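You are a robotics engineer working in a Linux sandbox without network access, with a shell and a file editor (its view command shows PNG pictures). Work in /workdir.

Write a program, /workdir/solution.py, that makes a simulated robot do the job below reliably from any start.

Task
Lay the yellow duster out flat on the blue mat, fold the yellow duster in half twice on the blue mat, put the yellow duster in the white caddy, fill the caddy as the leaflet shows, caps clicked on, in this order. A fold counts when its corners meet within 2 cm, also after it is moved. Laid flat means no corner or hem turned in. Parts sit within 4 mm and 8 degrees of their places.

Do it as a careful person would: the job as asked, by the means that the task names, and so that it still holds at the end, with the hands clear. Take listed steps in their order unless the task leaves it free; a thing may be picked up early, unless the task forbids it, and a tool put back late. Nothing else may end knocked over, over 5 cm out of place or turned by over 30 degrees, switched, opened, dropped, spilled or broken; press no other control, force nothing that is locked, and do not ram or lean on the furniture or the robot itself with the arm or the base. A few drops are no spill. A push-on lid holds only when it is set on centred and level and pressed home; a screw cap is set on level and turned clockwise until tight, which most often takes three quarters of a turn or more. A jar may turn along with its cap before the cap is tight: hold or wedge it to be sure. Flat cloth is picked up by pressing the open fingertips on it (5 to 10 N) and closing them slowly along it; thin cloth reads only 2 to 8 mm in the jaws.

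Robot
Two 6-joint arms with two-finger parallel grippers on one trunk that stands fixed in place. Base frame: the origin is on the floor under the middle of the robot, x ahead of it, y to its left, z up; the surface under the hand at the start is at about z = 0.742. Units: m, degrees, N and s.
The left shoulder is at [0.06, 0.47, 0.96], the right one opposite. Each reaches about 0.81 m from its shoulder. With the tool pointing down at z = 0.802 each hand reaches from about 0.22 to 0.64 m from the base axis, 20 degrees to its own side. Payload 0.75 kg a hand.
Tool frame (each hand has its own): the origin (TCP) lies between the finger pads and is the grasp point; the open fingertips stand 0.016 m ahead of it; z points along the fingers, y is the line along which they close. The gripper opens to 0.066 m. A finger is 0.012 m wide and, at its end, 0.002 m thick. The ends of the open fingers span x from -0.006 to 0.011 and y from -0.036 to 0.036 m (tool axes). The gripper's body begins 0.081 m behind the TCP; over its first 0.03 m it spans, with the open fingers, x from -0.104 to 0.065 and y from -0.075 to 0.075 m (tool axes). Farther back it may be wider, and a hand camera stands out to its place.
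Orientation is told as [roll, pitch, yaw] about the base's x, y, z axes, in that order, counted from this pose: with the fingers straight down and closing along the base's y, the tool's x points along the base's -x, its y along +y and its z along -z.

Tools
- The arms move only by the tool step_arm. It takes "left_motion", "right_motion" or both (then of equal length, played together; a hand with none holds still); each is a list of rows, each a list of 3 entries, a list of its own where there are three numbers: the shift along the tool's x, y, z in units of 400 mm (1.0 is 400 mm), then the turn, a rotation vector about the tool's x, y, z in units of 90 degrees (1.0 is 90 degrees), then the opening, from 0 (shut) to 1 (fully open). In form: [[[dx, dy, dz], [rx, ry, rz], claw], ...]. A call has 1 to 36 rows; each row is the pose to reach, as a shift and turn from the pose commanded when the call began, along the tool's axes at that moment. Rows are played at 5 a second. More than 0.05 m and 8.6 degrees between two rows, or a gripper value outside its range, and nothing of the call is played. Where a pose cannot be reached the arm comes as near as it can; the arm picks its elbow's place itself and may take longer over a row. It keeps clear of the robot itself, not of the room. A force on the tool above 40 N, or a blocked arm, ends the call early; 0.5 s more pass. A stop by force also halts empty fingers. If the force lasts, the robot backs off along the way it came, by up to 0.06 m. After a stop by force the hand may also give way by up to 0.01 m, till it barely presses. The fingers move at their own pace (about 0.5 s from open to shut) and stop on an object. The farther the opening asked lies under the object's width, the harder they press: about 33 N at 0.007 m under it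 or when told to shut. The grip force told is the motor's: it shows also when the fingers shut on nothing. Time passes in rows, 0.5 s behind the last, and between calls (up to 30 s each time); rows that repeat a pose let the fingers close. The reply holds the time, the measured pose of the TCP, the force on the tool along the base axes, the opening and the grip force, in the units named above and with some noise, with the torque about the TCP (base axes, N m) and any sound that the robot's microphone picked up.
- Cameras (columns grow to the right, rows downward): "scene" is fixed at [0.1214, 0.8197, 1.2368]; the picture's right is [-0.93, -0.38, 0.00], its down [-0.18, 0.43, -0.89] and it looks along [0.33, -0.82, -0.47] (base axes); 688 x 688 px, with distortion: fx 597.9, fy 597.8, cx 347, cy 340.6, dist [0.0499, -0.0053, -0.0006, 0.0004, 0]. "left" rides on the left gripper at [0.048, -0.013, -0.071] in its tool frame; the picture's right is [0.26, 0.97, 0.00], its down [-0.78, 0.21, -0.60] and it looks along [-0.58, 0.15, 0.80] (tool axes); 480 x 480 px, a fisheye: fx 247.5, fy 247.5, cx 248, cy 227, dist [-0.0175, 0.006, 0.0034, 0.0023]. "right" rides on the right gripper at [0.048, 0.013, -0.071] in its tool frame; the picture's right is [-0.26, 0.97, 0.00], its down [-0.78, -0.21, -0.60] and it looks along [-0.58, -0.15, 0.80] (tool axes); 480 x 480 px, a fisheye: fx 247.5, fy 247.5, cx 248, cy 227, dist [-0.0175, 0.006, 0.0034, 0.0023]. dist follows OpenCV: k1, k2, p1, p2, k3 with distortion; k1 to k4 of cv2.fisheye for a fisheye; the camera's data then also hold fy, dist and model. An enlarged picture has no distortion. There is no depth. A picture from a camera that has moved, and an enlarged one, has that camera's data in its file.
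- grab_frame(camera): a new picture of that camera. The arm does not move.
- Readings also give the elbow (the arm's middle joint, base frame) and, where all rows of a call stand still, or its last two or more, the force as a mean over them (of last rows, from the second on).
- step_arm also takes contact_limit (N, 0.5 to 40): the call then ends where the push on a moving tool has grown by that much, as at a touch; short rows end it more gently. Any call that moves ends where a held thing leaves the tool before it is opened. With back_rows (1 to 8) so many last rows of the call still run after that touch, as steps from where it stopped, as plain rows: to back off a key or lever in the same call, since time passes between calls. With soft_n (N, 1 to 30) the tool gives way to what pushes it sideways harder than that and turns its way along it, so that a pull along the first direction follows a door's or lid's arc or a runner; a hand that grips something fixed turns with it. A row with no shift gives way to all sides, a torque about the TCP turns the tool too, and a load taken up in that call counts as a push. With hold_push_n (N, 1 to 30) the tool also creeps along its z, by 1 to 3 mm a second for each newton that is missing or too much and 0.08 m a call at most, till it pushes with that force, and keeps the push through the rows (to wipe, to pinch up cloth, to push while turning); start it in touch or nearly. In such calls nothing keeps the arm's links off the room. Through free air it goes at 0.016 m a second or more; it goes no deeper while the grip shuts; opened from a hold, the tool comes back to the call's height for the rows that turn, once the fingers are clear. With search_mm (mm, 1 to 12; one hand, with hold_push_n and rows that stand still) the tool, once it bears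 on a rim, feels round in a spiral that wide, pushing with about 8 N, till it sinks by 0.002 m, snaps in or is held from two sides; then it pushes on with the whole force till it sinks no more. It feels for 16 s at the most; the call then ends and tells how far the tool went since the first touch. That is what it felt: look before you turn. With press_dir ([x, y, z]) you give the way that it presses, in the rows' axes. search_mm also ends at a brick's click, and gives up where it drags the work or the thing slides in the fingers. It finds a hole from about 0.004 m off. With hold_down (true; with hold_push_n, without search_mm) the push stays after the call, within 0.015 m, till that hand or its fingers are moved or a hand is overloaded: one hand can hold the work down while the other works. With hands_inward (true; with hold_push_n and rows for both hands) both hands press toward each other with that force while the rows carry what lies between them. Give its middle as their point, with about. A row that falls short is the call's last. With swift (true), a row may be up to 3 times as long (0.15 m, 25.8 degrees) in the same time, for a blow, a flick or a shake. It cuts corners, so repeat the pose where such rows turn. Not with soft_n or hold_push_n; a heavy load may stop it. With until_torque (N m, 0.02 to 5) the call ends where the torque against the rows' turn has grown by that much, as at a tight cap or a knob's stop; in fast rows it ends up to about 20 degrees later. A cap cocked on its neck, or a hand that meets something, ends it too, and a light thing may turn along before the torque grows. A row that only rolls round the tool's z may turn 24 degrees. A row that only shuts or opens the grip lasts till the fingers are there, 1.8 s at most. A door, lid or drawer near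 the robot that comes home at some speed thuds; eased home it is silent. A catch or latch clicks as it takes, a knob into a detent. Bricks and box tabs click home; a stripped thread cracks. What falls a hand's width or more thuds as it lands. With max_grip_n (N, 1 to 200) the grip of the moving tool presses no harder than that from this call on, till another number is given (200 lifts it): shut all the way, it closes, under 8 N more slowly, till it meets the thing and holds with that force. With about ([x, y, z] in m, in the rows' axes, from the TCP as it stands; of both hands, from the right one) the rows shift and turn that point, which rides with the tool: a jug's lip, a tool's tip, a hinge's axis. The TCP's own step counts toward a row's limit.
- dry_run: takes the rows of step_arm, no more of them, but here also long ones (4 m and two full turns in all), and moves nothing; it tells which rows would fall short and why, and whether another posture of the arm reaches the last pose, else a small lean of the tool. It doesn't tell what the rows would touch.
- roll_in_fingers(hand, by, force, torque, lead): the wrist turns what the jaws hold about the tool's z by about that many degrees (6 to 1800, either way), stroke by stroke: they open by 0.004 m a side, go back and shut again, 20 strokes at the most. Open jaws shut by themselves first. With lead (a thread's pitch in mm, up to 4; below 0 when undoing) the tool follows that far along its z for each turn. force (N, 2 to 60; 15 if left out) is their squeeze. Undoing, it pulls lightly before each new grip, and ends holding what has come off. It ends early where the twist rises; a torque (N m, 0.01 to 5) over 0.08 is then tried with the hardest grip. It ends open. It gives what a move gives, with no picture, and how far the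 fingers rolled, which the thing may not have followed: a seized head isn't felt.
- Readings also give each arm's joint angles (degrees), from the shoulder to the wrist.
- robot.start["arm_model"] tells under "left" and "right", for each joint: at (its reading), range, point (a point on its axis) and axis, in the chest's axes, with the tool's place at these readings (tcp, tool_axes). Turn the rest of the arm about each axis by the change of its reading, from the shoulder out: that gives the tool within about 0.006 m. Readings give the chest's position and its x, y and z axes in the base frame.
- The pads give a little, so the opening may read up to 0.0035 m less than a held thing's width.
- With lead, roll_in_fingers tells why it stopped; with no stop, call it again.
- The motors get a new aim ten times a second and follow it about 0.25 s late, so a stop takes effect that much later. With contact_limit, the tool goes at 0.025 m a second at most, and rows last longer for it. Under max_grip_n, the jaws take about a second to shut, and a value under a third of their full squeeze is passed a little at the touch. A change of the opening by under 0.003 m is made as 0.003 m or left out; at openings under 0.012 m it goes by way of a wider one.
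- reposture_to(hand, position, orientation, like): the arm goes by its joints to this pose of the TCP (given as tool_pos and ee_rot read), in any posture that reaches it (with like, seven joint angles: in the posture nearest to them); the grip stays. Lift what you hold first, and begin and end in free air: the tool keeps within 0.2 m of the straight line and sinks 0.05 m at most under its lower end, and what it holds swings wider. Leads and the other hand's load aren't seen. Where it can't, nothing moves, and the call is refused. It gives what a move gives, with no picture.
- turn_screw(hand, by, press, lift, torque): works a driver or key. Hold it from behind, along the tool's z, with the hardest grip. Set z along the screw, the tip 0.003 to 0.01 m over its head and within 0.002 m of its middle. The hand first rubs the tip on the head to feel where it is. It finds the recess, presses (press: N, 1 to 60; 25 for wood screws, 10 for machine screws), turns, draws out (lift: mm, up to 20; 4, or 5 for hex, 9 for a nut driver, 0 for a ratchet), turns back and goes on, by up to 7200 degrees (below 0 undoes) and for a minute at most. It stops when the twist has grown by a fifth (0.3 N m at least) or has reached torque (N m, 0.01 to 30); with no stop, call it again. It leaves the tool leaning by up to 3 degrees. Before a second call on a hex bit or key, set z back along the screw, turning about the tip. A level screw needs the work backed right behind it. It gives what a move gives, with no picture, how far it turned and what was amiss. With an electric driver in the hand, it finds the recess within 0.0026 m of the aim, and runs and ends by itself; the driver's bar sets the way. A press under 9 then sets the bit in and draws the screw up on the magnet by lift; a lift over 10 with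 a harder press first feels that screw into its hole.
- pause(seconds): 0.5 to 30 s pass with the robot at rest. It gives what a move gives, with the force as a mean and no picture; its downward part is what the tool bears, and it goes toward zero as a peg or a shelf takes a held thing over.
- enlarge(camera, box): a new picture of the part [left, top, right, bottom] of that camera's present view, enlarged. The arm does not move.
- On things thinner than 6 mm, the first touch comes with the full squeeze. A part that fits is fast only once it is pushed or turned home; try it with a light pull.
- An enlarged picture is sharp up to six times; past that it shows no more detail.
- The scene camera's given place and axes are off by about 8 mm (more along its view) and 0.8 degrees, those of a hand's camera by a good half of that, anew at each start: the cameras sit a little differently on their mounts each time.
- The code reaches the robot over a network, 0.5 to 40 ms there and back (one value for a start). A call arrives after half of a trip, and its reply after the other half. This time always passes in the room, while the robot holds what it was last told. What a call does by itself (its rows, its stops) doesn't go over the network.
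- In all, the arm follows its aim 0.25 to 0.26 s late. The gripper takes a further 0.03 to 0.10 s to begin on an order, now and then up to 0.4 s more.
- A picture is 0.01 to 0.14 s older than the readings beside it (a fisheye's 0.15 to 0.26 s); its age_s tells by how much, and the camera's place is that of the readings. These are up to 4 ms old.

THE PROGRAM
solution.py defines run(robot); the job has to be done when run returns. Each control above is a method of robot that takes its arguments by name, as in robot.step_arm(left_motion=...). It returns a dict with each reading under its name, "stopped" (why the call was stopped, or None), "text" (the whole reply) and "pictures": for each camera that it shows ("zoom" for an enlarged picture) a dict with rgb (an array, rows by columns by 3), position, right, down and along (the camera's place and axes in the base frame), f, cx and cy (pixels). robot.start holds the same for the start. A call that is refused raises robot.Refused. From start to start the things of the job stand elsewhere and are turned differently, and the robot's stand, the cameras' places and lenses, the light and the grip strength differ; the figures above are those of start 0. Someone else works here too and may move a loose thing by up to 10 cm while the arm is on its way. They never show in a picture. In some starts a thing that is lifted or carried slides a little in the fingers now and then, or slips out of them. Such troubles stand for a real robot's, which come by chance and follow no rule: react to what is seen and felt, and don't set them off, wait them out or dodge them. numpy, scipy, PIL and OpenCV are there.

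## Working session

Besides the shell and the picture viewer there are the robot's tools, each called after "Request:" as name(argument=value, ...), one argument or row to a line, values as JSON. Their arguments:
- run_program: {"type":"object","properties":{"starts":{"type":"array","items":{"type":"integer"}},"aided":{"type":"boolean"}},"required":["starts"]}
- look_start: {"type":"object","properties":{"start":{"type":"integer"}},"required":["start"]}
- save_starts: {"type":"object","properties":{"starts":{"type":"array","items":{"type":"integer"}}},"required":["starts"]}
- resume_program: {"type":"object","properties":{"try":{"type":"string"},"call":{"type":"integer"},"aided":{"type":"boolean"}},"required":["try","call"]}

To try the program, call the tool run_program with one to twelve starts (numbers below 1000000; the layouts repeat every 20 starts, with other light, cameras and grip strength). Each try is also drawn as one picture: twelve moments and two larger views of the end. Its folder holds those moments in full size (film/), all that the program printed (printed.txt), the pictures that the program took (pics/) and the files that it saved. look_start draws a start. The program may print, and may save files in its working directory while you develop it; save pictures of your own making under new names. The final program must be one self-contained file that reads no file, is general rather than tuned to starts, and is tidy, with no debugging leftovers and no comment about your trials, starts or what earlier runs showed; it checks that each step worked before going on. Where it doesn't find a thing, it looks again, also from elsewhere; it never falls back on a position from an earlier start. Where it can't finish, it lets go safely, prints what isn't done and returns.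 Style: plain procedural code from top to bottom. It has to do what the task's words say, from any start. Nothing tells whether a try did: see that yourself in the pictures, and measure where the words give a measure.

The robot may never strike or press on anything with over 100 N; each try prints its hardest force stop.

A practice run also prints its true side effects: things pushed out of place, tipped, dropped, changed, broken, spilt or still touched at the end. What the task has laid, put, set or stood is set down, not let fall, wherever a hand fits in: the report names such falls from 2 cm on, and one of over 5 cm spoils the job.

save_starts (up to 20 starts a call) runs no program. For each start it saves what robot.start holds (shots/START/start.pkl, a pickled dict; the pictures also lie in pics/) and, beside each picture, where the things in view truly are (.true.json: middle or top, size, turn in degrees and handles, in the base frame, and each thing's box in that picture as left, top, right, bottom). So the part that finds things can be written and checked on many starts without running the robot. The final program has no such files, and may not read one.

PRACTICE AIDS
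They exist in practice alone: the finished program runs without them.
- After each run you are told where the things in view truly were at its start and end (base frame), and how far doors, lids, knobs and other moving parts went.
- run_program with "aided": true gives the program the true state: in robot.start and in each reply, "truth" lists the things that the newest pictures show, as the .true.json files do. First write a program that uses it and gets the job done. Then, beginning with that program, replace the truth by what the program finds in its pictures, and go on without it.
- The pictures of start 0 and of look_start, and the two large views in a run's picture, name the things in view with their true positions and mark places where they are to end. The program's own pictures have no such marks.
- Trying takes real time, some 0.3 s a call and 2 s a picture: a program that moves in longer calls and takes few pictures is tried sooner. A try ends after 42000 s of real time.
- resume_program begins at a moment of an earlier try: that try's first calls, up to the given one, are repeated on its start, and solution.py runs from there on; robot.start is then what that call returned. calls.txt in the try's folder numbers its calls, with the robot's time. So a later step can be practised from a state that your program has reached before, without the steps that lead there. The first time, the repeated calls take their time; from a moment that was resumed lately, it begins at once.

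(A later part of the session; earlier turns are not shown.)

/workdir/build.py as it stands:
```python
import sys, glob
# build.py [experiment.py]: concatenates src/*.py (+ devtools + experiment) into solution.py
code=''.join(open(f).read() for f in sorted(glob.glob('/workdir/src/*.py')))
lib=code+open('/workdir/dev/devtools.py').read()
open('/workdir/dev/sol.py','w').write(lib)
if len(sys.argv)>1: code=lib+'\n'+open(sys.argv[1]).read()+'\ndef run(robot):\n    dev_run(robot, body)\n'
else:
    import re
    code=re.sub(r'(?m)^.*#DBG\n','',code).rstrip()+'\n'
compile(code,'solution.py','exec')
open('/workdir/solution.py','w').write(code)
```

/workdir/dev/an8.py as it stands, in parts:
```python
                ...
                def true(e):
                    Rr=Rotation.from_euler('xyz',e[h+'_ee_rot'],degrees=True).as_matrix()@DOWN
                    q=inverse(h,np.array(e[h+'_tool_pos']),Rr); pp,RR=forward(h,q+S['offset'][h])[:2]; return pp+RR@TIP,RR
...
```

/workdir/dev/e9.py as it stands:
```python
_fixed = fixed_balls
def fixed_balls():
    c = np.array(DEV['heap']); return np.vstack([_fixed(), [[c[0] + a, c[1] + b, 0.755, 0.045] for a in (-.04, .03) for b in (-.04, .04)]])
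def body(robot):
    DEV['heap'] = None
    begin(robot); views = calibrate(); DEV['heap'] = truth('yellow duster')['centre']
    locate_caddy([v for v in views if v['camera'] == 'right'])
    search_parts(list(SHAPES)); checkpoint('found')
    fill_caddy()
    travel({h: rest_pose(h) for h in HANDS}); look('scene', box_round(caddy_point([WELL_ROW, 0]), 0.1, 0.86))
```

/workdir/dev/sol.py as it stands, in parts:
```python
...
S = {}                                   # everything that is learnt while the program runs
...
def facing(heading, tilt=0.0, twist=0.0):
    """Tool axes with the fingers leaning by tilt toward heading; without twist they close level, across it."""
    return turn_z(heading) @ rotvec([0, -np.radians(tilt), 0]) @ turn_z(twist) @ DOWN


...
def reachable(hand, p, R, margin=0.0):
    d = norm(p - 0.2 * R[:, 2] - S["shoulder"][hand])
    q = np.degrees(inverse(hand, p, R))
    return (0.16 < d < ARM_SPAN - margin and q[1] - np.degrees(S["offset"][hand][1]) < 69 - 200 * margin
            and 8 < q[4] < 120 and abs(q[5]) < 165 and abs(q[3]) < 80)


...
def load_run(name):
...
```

```bash
cd /workdir && cat src/i_unfold.py src/j_fold.py dev/e6.py dev/e7.py
```

```text
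# ---------------------------------------------------------------- laying the duster out


def best_single(cloth, hands):
    """The hand and pose with which to take the duster by its likeliest corner, or None."""
    choices = []
    for tip in cloth["tips"]:
        for hand in hands:
            for cost, goal in corner_options(hand, tip["at"], tip["inward"], strict=0.3)[:1]:
                choices.append((tip["corner"] - 0.05 * cost, hand, goal))
    return max(choices, key=lambda choice: choice[0])[1:] if choices else None


def best_pair(cloth):
    """Poses with which to take the duster by the two tips that promise to open it best, and the tips; or None."""
    pairs = []
    for left in cloth["tips"]:
        for right in cloth["tips"]:
            line = left["at"] - right["at"]
            if norm(line) > 0.15 and abs(wrap(angle_of(line) - 90)) < 110:
                pairs.append((promise(cloth, left, right), wrap(angle_of(line) - 90), left, right))
    best = None
    for worth, skew, left, right in sorted(pairs, key=lambda pair: -pair[0]):
        if best is not None and worth < best[0]:
            break
        found = pair_poses({h: corner_options(h, tip["at"], tip["inward"], strict=0.1 + 0.9 * (tip["blunt"] < 0.004), wish=skew - SIDE[h] * 35)
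                            for h, tip in zip(HANDS, (left, right))})
        if found and (best is None or worth - 0.02 * found[0] > best[0]):
            best = worth - 0.02 * found[0], found[1], (left, right)
    return best and best[1:]


def look_at_heap(centre):
    views = [look("scene", box_round(centre, 0.2, 0.82))]
    for shift in ([0.06, 0.05], [0.0, -0.12]):
        p = at_height(centre + shift, 1.02)
        travel({"left": (p, facing(bearing("left", p)), JAW)}, hold=1)
        views.insert(0, look("left", box_round(centre, 0.16)))
    return describe_cloth(views)


# ---------------------------------------------------------------- folding the duster and putting it away


def by_nearness(corners):
    """Near left, near right, far left and far right corner."""
    turns = [np.roll(corners, -i, 0) for i in range(4)]
    near_left, near_right, far_right, far_left = max(turns, key=lambda c: unit(c[2] + c[3] - c[0] - c[1])[0])
    return {"left": near_left, "right": near_right}, {"left": far_left, "right": far_right}


def near_corner_poses(cloth, inset, wider=0.0):
    near, far = by_nearness(cloth["corners"])
    inward = {h: unit(unit(far[h] - near[h]) + unit(near[OTHER[h]] - near[h])) for h in HANDS}
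    found = pair_poses({h: corner_options(h, near[h], inward[h], inset, 3, None, wider) for h in HANDS})
    return found and found[1]


def first_fold(cloth):
    """Lift the duster by the middles of its sides, so that it falls in half, and lay it down lengthwise."""
    near, far = by_nearness(cloth["corners"])
    middles = {h: (near[h] + far[h]) / 2 for h in HANDS}
    across = unit(middles["left"] - middles["right"])
    outer = "right" if S["mat"][0] < 0.54 or S["mat"][1] < 0.05 else "left"
    side, S["ridge"] = SIDE[outer], outer
    found = pair_poses({h: pinch_options(h, middles[h] - SIDE[h] * 0.013 * across, angle_of(across), V['mid'], 20, side * 90) for h in HANDS})
    if not found or not pinch(found[1]):
        return False
    x = S["mat"][0] - MAT_HALF[0] + 0.015 + SIDE_LENGTH / 2
    end = np.array([x, S["mat"][1] + np.clip(side * 0.085 - S["mat"][1], 0.025 - MAT_HALF[1], MAT_HALF[1] - 0.025)])
    start = end - [max(0, x - 0.48), side * 0.19]
    span = held_span()
    hang_up(start, 0.17, 90 - side * 90)
    tcloth('hang')  #DBG
    lay_down(start, end, 0.17, span)
    return True


def hem_at(hand, near, out):
    """Where the duster ends, on the line through a point, as a hand that hovers there sees it."""
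    view = look(hand, box_round(near, 0.035))
    line = near + np.arange(0.03, -0.03, -0.0005)[:, None] * out
    seen = sample(cloth_mask(view).astype(np.float32), project(view, np.c_[line, np.full(len(line), MAT_Z + 0.001)])[None])[0]
    return line[np.argmax(seen > 0.5)]


def second_fold(cloth):
    """Lift the strip by its middle, so that it falls in half, and lay it down toward the robot."""
    near, far = by_nearness(cloth["corners"])
    closed, loose = S["ridge"], OTHER[S["ridge"]]
    middles = {h: (near[h] + far[h]) / 2 for h in HANDS}
    out = unit(middles[loose] - middles[closed])
    goal = pinch_options(loose, middles[loose] - (0.015 + V['back']) * out, angle_of(out), V['m_open'], 20)[0][1]
    goal = (goal[0] + at_height(V['back'] * out, 0), *goal[1:]); dbg('push', yaw_of(goal[1]), goal[1][2, 2])
    hover = raised((goal[0] - at_height(0.01 * out, 0), *goal[1:]), 0.05)
    travel({loose: hover}, hold=1)
    edge = hem_at(loose, middles[loose], out); dbg('edge', edge, middles[loose]); tcloth()
    if V['back']:
        move({loose: raised(goal, 0.012)}, step=0.02); settle([loose], 0.002, 1)
        down = pressed(loose, raised(goal, 0.002), 2)
        move({loose: down}, step=0.008)
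        move({loose: (down[0] - at_height(V['back'] * out, 0),)}, step=0.005); dbg('dragged', miss(loose))
        move({loose: [(S['aim'][loose][0] + 0.02 * UP,), hover]}, step=0.02, hold=1)
        edge = hem_at(loose, middles[loose], out); dbg('edge', edge); tcloth()
    found = pair_poses({closed: pinch_options(closed, middles[closed] + V['c_in'] * out, angle_of(out), V['c_open'], 20),
                        loose: [o for o in pinch_options(loose, edge - V['m_in'] * out, angle_of(out), V['m_open'], 20) if -o[1][1][2, 2] < 0.92]})
    dbg('poses', *[(round(np.degrees(np.arccos(-g[1][2, 2]))), round(yaw_of(g[1]))) for g in found[1].values()])  #DBG
    if not pinch(found[1], V['order'] and [closed, loose][::V['order']]):
        return False
    move({h: (S['aim'][h][0] + 0.025 * UP,) for h in HANDS}, step=0.02, hold=1); look(loose, box_round(middles[loose], 0.06)); tcloth('both')  #DBG
    span = held_span() - V['slack2']
    middle = (grip_of("left")[0] + grip_of("right")[0]) / 2
    end = np.array([max(S["mat"][0] - MAT_HALF[0] + 0.028, 0.32), cloth["centre"][1]])
    start = end + [V['drag'], 0]
    carry(line_ways([(middle, 0.11, 90, span, 0), ((middle + start) / 2, 0.17, 90, span, 0), (start, 0.17, 90, span, 0)]), step=0.025, hold=2)
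    look('scene', box_round(start, 0.12, 0.95)); tcloth('hang')  #DBG
    carry(line_ways([(start + t * (end - start), h, 90, span, 0) for t, h in ((0.08, 0.145), (0.35, 0.10), (0.6, 0.055), (0.8, 0.03), (1, 0.022))]), step=0.025, hold=1)
    look('scene', box_round(end + [0.07, 0], 0.12, 0.85)); tcloth('down')  #DBG
    let_go(HANDS)
    return True


def put_away(cloth, stack):
    """Take the folded duster up by its four corners and lay it in the tray."""
    corners, centre = cloth["corners"], cloth["centre"]
    travel({"left": rest_pose("left")})
    at = corners[norm(corners - stack).argmin()]
    options = corner_options("right", at, unit(centre - at), V['inset3'], 3, None, JAW - 2 * V['inset3'] + 0.004)
    dbg('poses', *[(round(np.degrees(np.arccos(-g[1][2, 2]))), round(yaw_of(g[1]))) for _, g in options[:1]])  #DBG
    if not options or not pinch({"right": options[0][1]}):
        return False
    tcloth('lifted')  #DBG
    here, yaw = grip_of("right")
    turn = wrap(S["caddy"][2] + 45 - angle_of(at - centre), 90)
    out, tray = direction(angle_of(at - centre) + turn), caddy_point([0, 0])
    start, end = tray - (norm(at - centre) + 0.003) * out, tray + norm(here - centre) * out
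    length = norm(end - start)
    carry({"right": [(here + 0.4 * (centre - here), 0.5 * length, yaw), (centre, length + 0.06, yaw), (start, length + 0.06, yaw + turn)]}, hold=2)
    tcloth('over'); look('scene', box_round(start, 0.15, 1.0))  #DBG
    carry({"right": [(start + t * (end - start), max(0.03, h * length), yaw + turn) for t, h in ((0, 1.08), (0.15, 0.85), (0.6, 0.42), (1, 0))]}, step=0.025)
    let_go(["right"])
    return True
def oracle(cloth):
    C=true_corners()
    for t in cloth['tips']:
        d=norm(C[:,:2]-t['at']); t['which']=d.argmin(); t['corner']=float(d.min()<0.022)*(1-8*d.min())+0.1*np.exp(-((t['angle']-80)/40)**2)
def promise(cloth,a,b):
    d=norm(a['at']-b['at']); k=(a['which']-b['which'])%4
    if min(a['corner'],b['corner'])>0.5 and k: return a['corner']*b['corner']*(0.5 if k==2 else 1)
    return (a['corner']+0.3)*(b['corner']+0.3)*min(d/0.3,1.2)*0.5
def marks(goals): return [g[0]+g[1]@TIP for g in goals.values()]
def gaps():
    C=true_corners(); return np.round([norm(C[i]-C[j])*1000 for i,j in ((0,1),(1,2),(2,3),(3,0),(0,2),(1,3))]).tolist()
def body(robot):
    k=start_no()//100
    V.update(grip=[15,20][k//6%2],turn=[45,0,45][k%3],inset=[0.017,0.022][k%2],slack=[0.008,0.016][k//2%2],mid=0.045,second='two' if k%4==3 else 'hang',
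             skew=[0,0,35,0][k%4],roll=[4,2,4,0][k%4],outside=0.006,put=['edge','stack','closed'][k%3])
    begin(robot); calibrate(); true_parts(); checkpoint('cal'); m=S['mat']; dbg(V)
    centre=m[:2]+[-0.135,0.34]
    for attempt in range(2):
        cloth=look_at_heap(centre); oracle(cloth)
        hand,goal=best_single(cloth,['left']); snap(cloth,marks({hand:goal}),'heap')
        if pinch({hand:goal}): break
        let_go([hand])
    drag_out(hand)
    flat=False; finals=0
    for i in range(8):
        cloth=survey(work_centre()); oracle(cloth); checkpoint('s%d'%i); op=truth('yellow duster')['lies_open']
        dbg('area',round(cloth['area']/0.09,3),op,gaps())
        flat=op>[0.95,0.95,0.92,0.88,0.88][min(finals,4)] and min(gaps())>[292,292,285,270,270][min(finals,4)]
        if flat or i==7: break
        near=by_nearness(cloth['corners'])[0]
        clean=all(norm(true_corners()[:,:2]-c).min()<0.012 for c in near.values()) and abs(norm(near['left']-near['right'])-0.30)<0.025 and op>0.7
        goals=near_corner_poses(cloth,V['inset'],0.004*(i%3)) if clean else None
        if not goals: clean=False; goals=(best_pair(cloth) or [None])[0]
        snap(cloth,marks(goals) if goals else (),'final' if clean else 'pair')
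        if goals is None:
            hand,goal=best_single(cloth,HANDS); travel({OTHER[hand]:rest_pose(OTHER[hand])}); pinch({hand:goal}); drag_out(hand); continue
        if not pinch(goals): let_go(HANDS); continue
        if clean: spread_toward(); finals+=1
        else: spread_away()
    snap(cloth,(),'flat' if flat else 'end')
    if not flat: return
    def attempt(step,tag,*a):
        nonlocal cloth
        for _ in range(2):
            ok=step(cloth,*a)
            if not ok: let_go(HANDS)
            cloth=survey(work_centre()); snap(cloth,(),tag+str(ok)); dbg(tag,ok,gaps()); checkpoint(tag)
            if ok: return True
    if not attempt(first_fold,'FOLD1') or not attempt(second_fold,'FOLD2'): return
    if not put_away(cloth,true_corners().mean(0)[:2]): let_go(['right']); return
    c=S['caddy'][:2]; travel({'right':survey_pose('right',c,1.05)},hold=1)
    snap(describe_cloth([look('right',box_round(c,0.2))]),(),'caddy'); dbg('CADDY',gaps())
def gaps():
    C=true_corners(); return np.round([norm(C[i]-C[j])*1000 for i,j in ((0,1),(1,2),(2,3),(3,0),(0,2),(1,3))]).tolist()
def body(robot):
    restore(robot,'/workdir/runs/010_start403/ck_FOLD1.pkl'); take_readings(robot.start)
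    V.update(grip=18,c_in=0.022,c_open=0.034,back=0.033,m_in=0.015,m_open=0.04,slack2=0.003,inset3=0.025,drag=0.24,order=0)
    m=S['mat']; views=[look(c,box_round(work_centre(),0.25)) for c in HANDS]; cloth=describe_cloth(views); snap(cloth,(),'strip'); dbg(cloth['corners'].round(3).tolist())
    ok=second_fold(cloth)
    if not ok: let_go(HANDS)
    cloth=survey(work_centre()); look('scene',box_round(cloth['centre'],0.1)); snap(cloth,(),'F2'); dbg('F2',ok,gaps()); tcloth(); checkpoint('f2'); print(gaps())
    if not ok or max(gaps())>22: return
    if not put_away(cloth,true_corners().mean(0)[:2]): let_go(['right']); return
    c=S['caddy'][:2]; travel({'right':survey_pose('right',c,1.05)},hold=1)
    snap(describe_cloth([look('right',box_round(c,0.2))]),(),'caddy'); dbg('CADDY',gaps()); tcloth(); print(gaps())
```

```bash
cd /workdir && for d in runs/0{09,10,11,26,27,30,31,32}_*; do if [ -f $d/dbg.txt ]; then echo $d $(tail -1 $d/dbg.txt) $(ls $d/pics | grep -c png); fi; done; nproc; uptime
```

```text
runs/009_start0 [111 160s] wall 1136 39
runs/009_start101 [108 162s] wall 1163 39
runs/009_start1013 [107 160s] wall 1103 39
runs/009_start1103 [107 164s] wall 1261 39
runs/009_start204 [108 165s] wall 1236 39
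runs/009_start309 [113 189s] wall 1373 39
runs/009_start402 [111 177s] wall 1247 39
runs/009_start507 [111 155s] wall 1076 39
runs/009_start606 [108 150s] wall 1088 39
runs/009_start708 [105 146s] wall 1003 39
runs/009_start810 [107 165s] wall 1175 39
runs/009_start911 [132 219s] wall 1614 45
runs/010_start101 [148 239s] wall 1800 45
runs/010_start1019 [163 252s] wall 2434 45
runs/010_start1115 [149 228s] wall 1838 45
runs/010_start212 [160 244s] wall 2157 45
runs/010_start300 [130 204s] wall 1534 45
runs/010_start4 [142 232s] wall 2027 45
runs/010_start403 [156 242s] wall 1918 48
runs/010_start505 [151 241s] wall 2042 45
runs/010_start606 [160 248s] wall 2162 48
runs/010_start707 [125 189s] wall 1321 45
runs/010_start814 [168 268s] wall 2331 51
runs/010_start917 [133 206s] wall 1664 45
runs/011_start403 [163 245s] wall 2980 13
runs/026_start403 [168 252s] wall 413 14
runs/027_start1200 [89 64s] wall 178 48
runs/027_start1301 [51 46s] wall 130 36
runs/027_start1414 [51 47s] wall 130 36
runs/027_start1518 [51 44s] wall 125 36
runs/027_start1613 [51 46s] wall 132 36
runs/027_start1719 [51 45s] wall 131 36
runs/030_start2100 [142 196s] wall 550 72
runs/030_start2201 [215 298s] wall 834 122
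runs/030_start2314 [142 197s] wall 563 78
runs/030_start2406 [124 167s] wall 487 66
runs/031_start2100 [200 236s] wall 614 103
runs/031_start2201 [181 226s] wall 588 89
runs/031_start2314 [148 204s] wall 509 82
runs/031_start2406 [119 170s] wall 439 66
runs/032_start2100 [295 351s] wall 1107 106
runs/032_start2201 [414 459s] wall 1534 177
runs/032_start2314 [164 204s] wall 592 70
runs/032_start2406 [228 292s] wall 874 107
2
 23:37:36 up 10:24,  0 users,  load average: 0.00, 0.03, 0.06
```

```bash
cd /workdir && python3 build.py dev/e9.py && cat > dev/m7.py <<'E'
import sys; sys.path.insert(0,'/workdir/dev')
from sol import *
import pickle
st=pickle.load(open('/workdir/shots/0/start.pkl','rb'))
print([j['range'] for j in st['arm_model']['left']['joints']] if 'joints' in st['arm_model']['left'] else st['arm_model']['left'].keys())
log,vs=load_run('032_start2314')
print(np.degrees(S['offset']['left']).round(1), {k:v[0].round(3).tolist() for k,v in S['parts'].items()})
for off in (-2,0,2):
  S['offset']['left']=np.radians([0,off,0,0,0,0])
  for z in (0.794,0.804):
    best=[]
    for tilt in range(35,71,5):
        R=facing(0,tilt)
        r=max([r for r in np.arange(.6,.82,.001) if reachable('left',np.array([.06+r,.47,z])-R@[.002,0,.011],R,0.002)] or [0]); best.append(round(r,3))
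    print(off,z,best)
E
python3 dev/m7.py; grep -n "plan\|located" runs/032_start2314/dbg.txt | head -20
```

```text
dict_keys(['at', 'range', 'point', 'axis', 'slides', 'tcp', 'tool_axes'])
[ 0.9  0.2 -0.4 -0.2 -1.6 -0.6] {'tube': [0.781, 0.219, 0.74], 'bottle': [0.564, -0.352, 0.744], 'bottle cap': [0.47, -0.023, 0.742], 'tube cap': [0.365, 0.05, 0.742], 'brush': [0.363, -0.051, 0.742], 'blower': [0.431, -0.121, 0.742]}
-2 0.794 [np.float64(0.709), np.float64(0.724), np.float64(0.736), np.float64(0.744), np.float64(0.75), 0, 0, 0]
-2 0.804 [np.float64(0.709), np.float64(0.724), np.float64(0.737), np.float64(0.747), np.float64(0.754), 0, 0, 0]
0 0.794 [np.float64(0.709), np.float64(0.724), np.float64(0.737), np.float64(0.749), np.float64(0.756), 0, 0, 0]
0 0.804 [np.float64(0.709), np.float64(0.724), np.float64(0.737), np.float64(0.75), np.float64(0.76), np.float64(0.764), 0, 0]
2 0.794 [np.float64(0.709), np.float64(0.724), np.float64(0.737), np.float64(0.749), np.float64(0.76), np.float64(0.766), 0, 0]
2 0.804 [np.float64(0.709), np.float64(0.724), np.float64(0.737), np.float64(0.75), np.float64(0.76), np.float64(0.769), 0, 0]
2:[29 29s] located blower 0.98 0.99 err [-0.4, -5.1, 0.5] tilt 0.0/0
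3:[29 29s] located bottle 0.41 0.33 err [-6.9, -11.7, 0.5] tilt 0.0/0
4:[29 29s] located tube 0.69 0.82 err [1.9, -2.7, 0.0] tilt 0.0/0
5:[29 29s] located brush 0.61 0.9 err [-0.1, -4.4, 0.0] tilt 0.0/0
6:[29 29s] located bottle cap 0.9 0.88 err [1.2, -4.0, 0.0] tilt 0.0/0
7:[29 29s] located tube cap 0.79 0.94 err [1.4, -2.4, 0.6] tilt 0.0/0
8:[34 38s] located bottle 0.19 0.54 err [76.5, 98.8, 0.5] tilt 0.0/0
9:[39 46s] located bottle 0.74 0.57 err [-5.6, -1.6, 0.5] tilt 0.0/0
10:[44 54s] located bottle 0.42 0.33 err [-4.0, -14.0, 0.5] tilt 0.0/0
11:[49 61s] located bottle 0.3 0.97 err [-0.9, -8.6, 0.5] tilt 0.0/0
13:[49 61s] plan right bottle None
14:[49 61s] plan left bottle (np.float64(0.0), array([-15.706,  25.   ,   0.002]), array([0.365, 0.051, 0.742]))
21:[61 79s] plan right bottle (np.float64(0.0), array([59.85 , 25.   ,  0.002]), array([13.439, 25.   ,  0.002]))
78:[111 124s] plan right tube None
79:[111 124s] plan left tube None
80:[111 124s] plan left bottle cap (np.float64(0.91), array([-35.636,  35.   ,   0.009]), array([ 0.47 , -0.019,  0.742]))
88:[124 145s] plan right tube None
89:[124 145s] plan left tube None
90:[124 145s] plan left tube cap (np.float64(0.7), array([-20.101,  25.   ,   0.009]), array([0.365, 0.051, 0.742]))
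98:[139 166s] plan right tube None
```

```bash
cd /workdir && python3 - <<'E'
import pickle,glob,json,numpy as np
st=pickle.load(open('/workdir/shots/0/start.pkl','rb'))
print(st['arm_model']['left']['range'])
for k in range(20):
    T={}
    for g in glob.glob('/workdir/shots/%d/**/*.true.json'%k,recursive=True):
        j=json.load(open(g)); j=j if isinstance(j,list) else j.get('things',j)
        for t in j: T.setdefault(t['name'],t)
    d={n[:8]:round(float(np.hypot(t['centre'][0]-.06,t['centre'][1]-.47)),3) for n,t in T.items() if n in('screen mist bottle','swab tube','lens brush','air blower','bottle cap','tube cap')}
    print(k,{n:v for n,v in d.items() if v>0.68},len(d),end='; ')
E
grep -h "out of reach" -r runs/02*/calls.txt runs/03*/calls.txt | head -3
```

```text
[[-175.0, 175.0], [-104.0, 70.0], [0.0, 0.0], [2.0, 178.0], [-175.0, 175.0], [-105.0, 126.0], [-175.0, 175.0]]
0 {'swab tub': 0.702} 6; 1 {'air blow': 0.7, 'tube cap': 0.683} 6; 2 {} 6; 3 {'screen m': 0.713} 6; 4 {} 6; 5 {} 6; 6 {} 6; 7 {} 6; 8 {'bottle c': 0.689} 6; 9 {'swab tub': 0.681} 6; 10 {} 6; 11 {'lens bru': 0.685} 6; 12 {'bottle c': 0.688} 6; 13 {} 6; 14 {'swab tub': 0.756} 6; 15 {'air blow': 0.709} 6; 16 {'air blow': 0.684} 6; 17 {'swab tub': 0.716} 6; 18 {'tube cap': 0.704} 6; 19 {'screen m': 0.712, 'swab tub': 0.729} 6; 
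```

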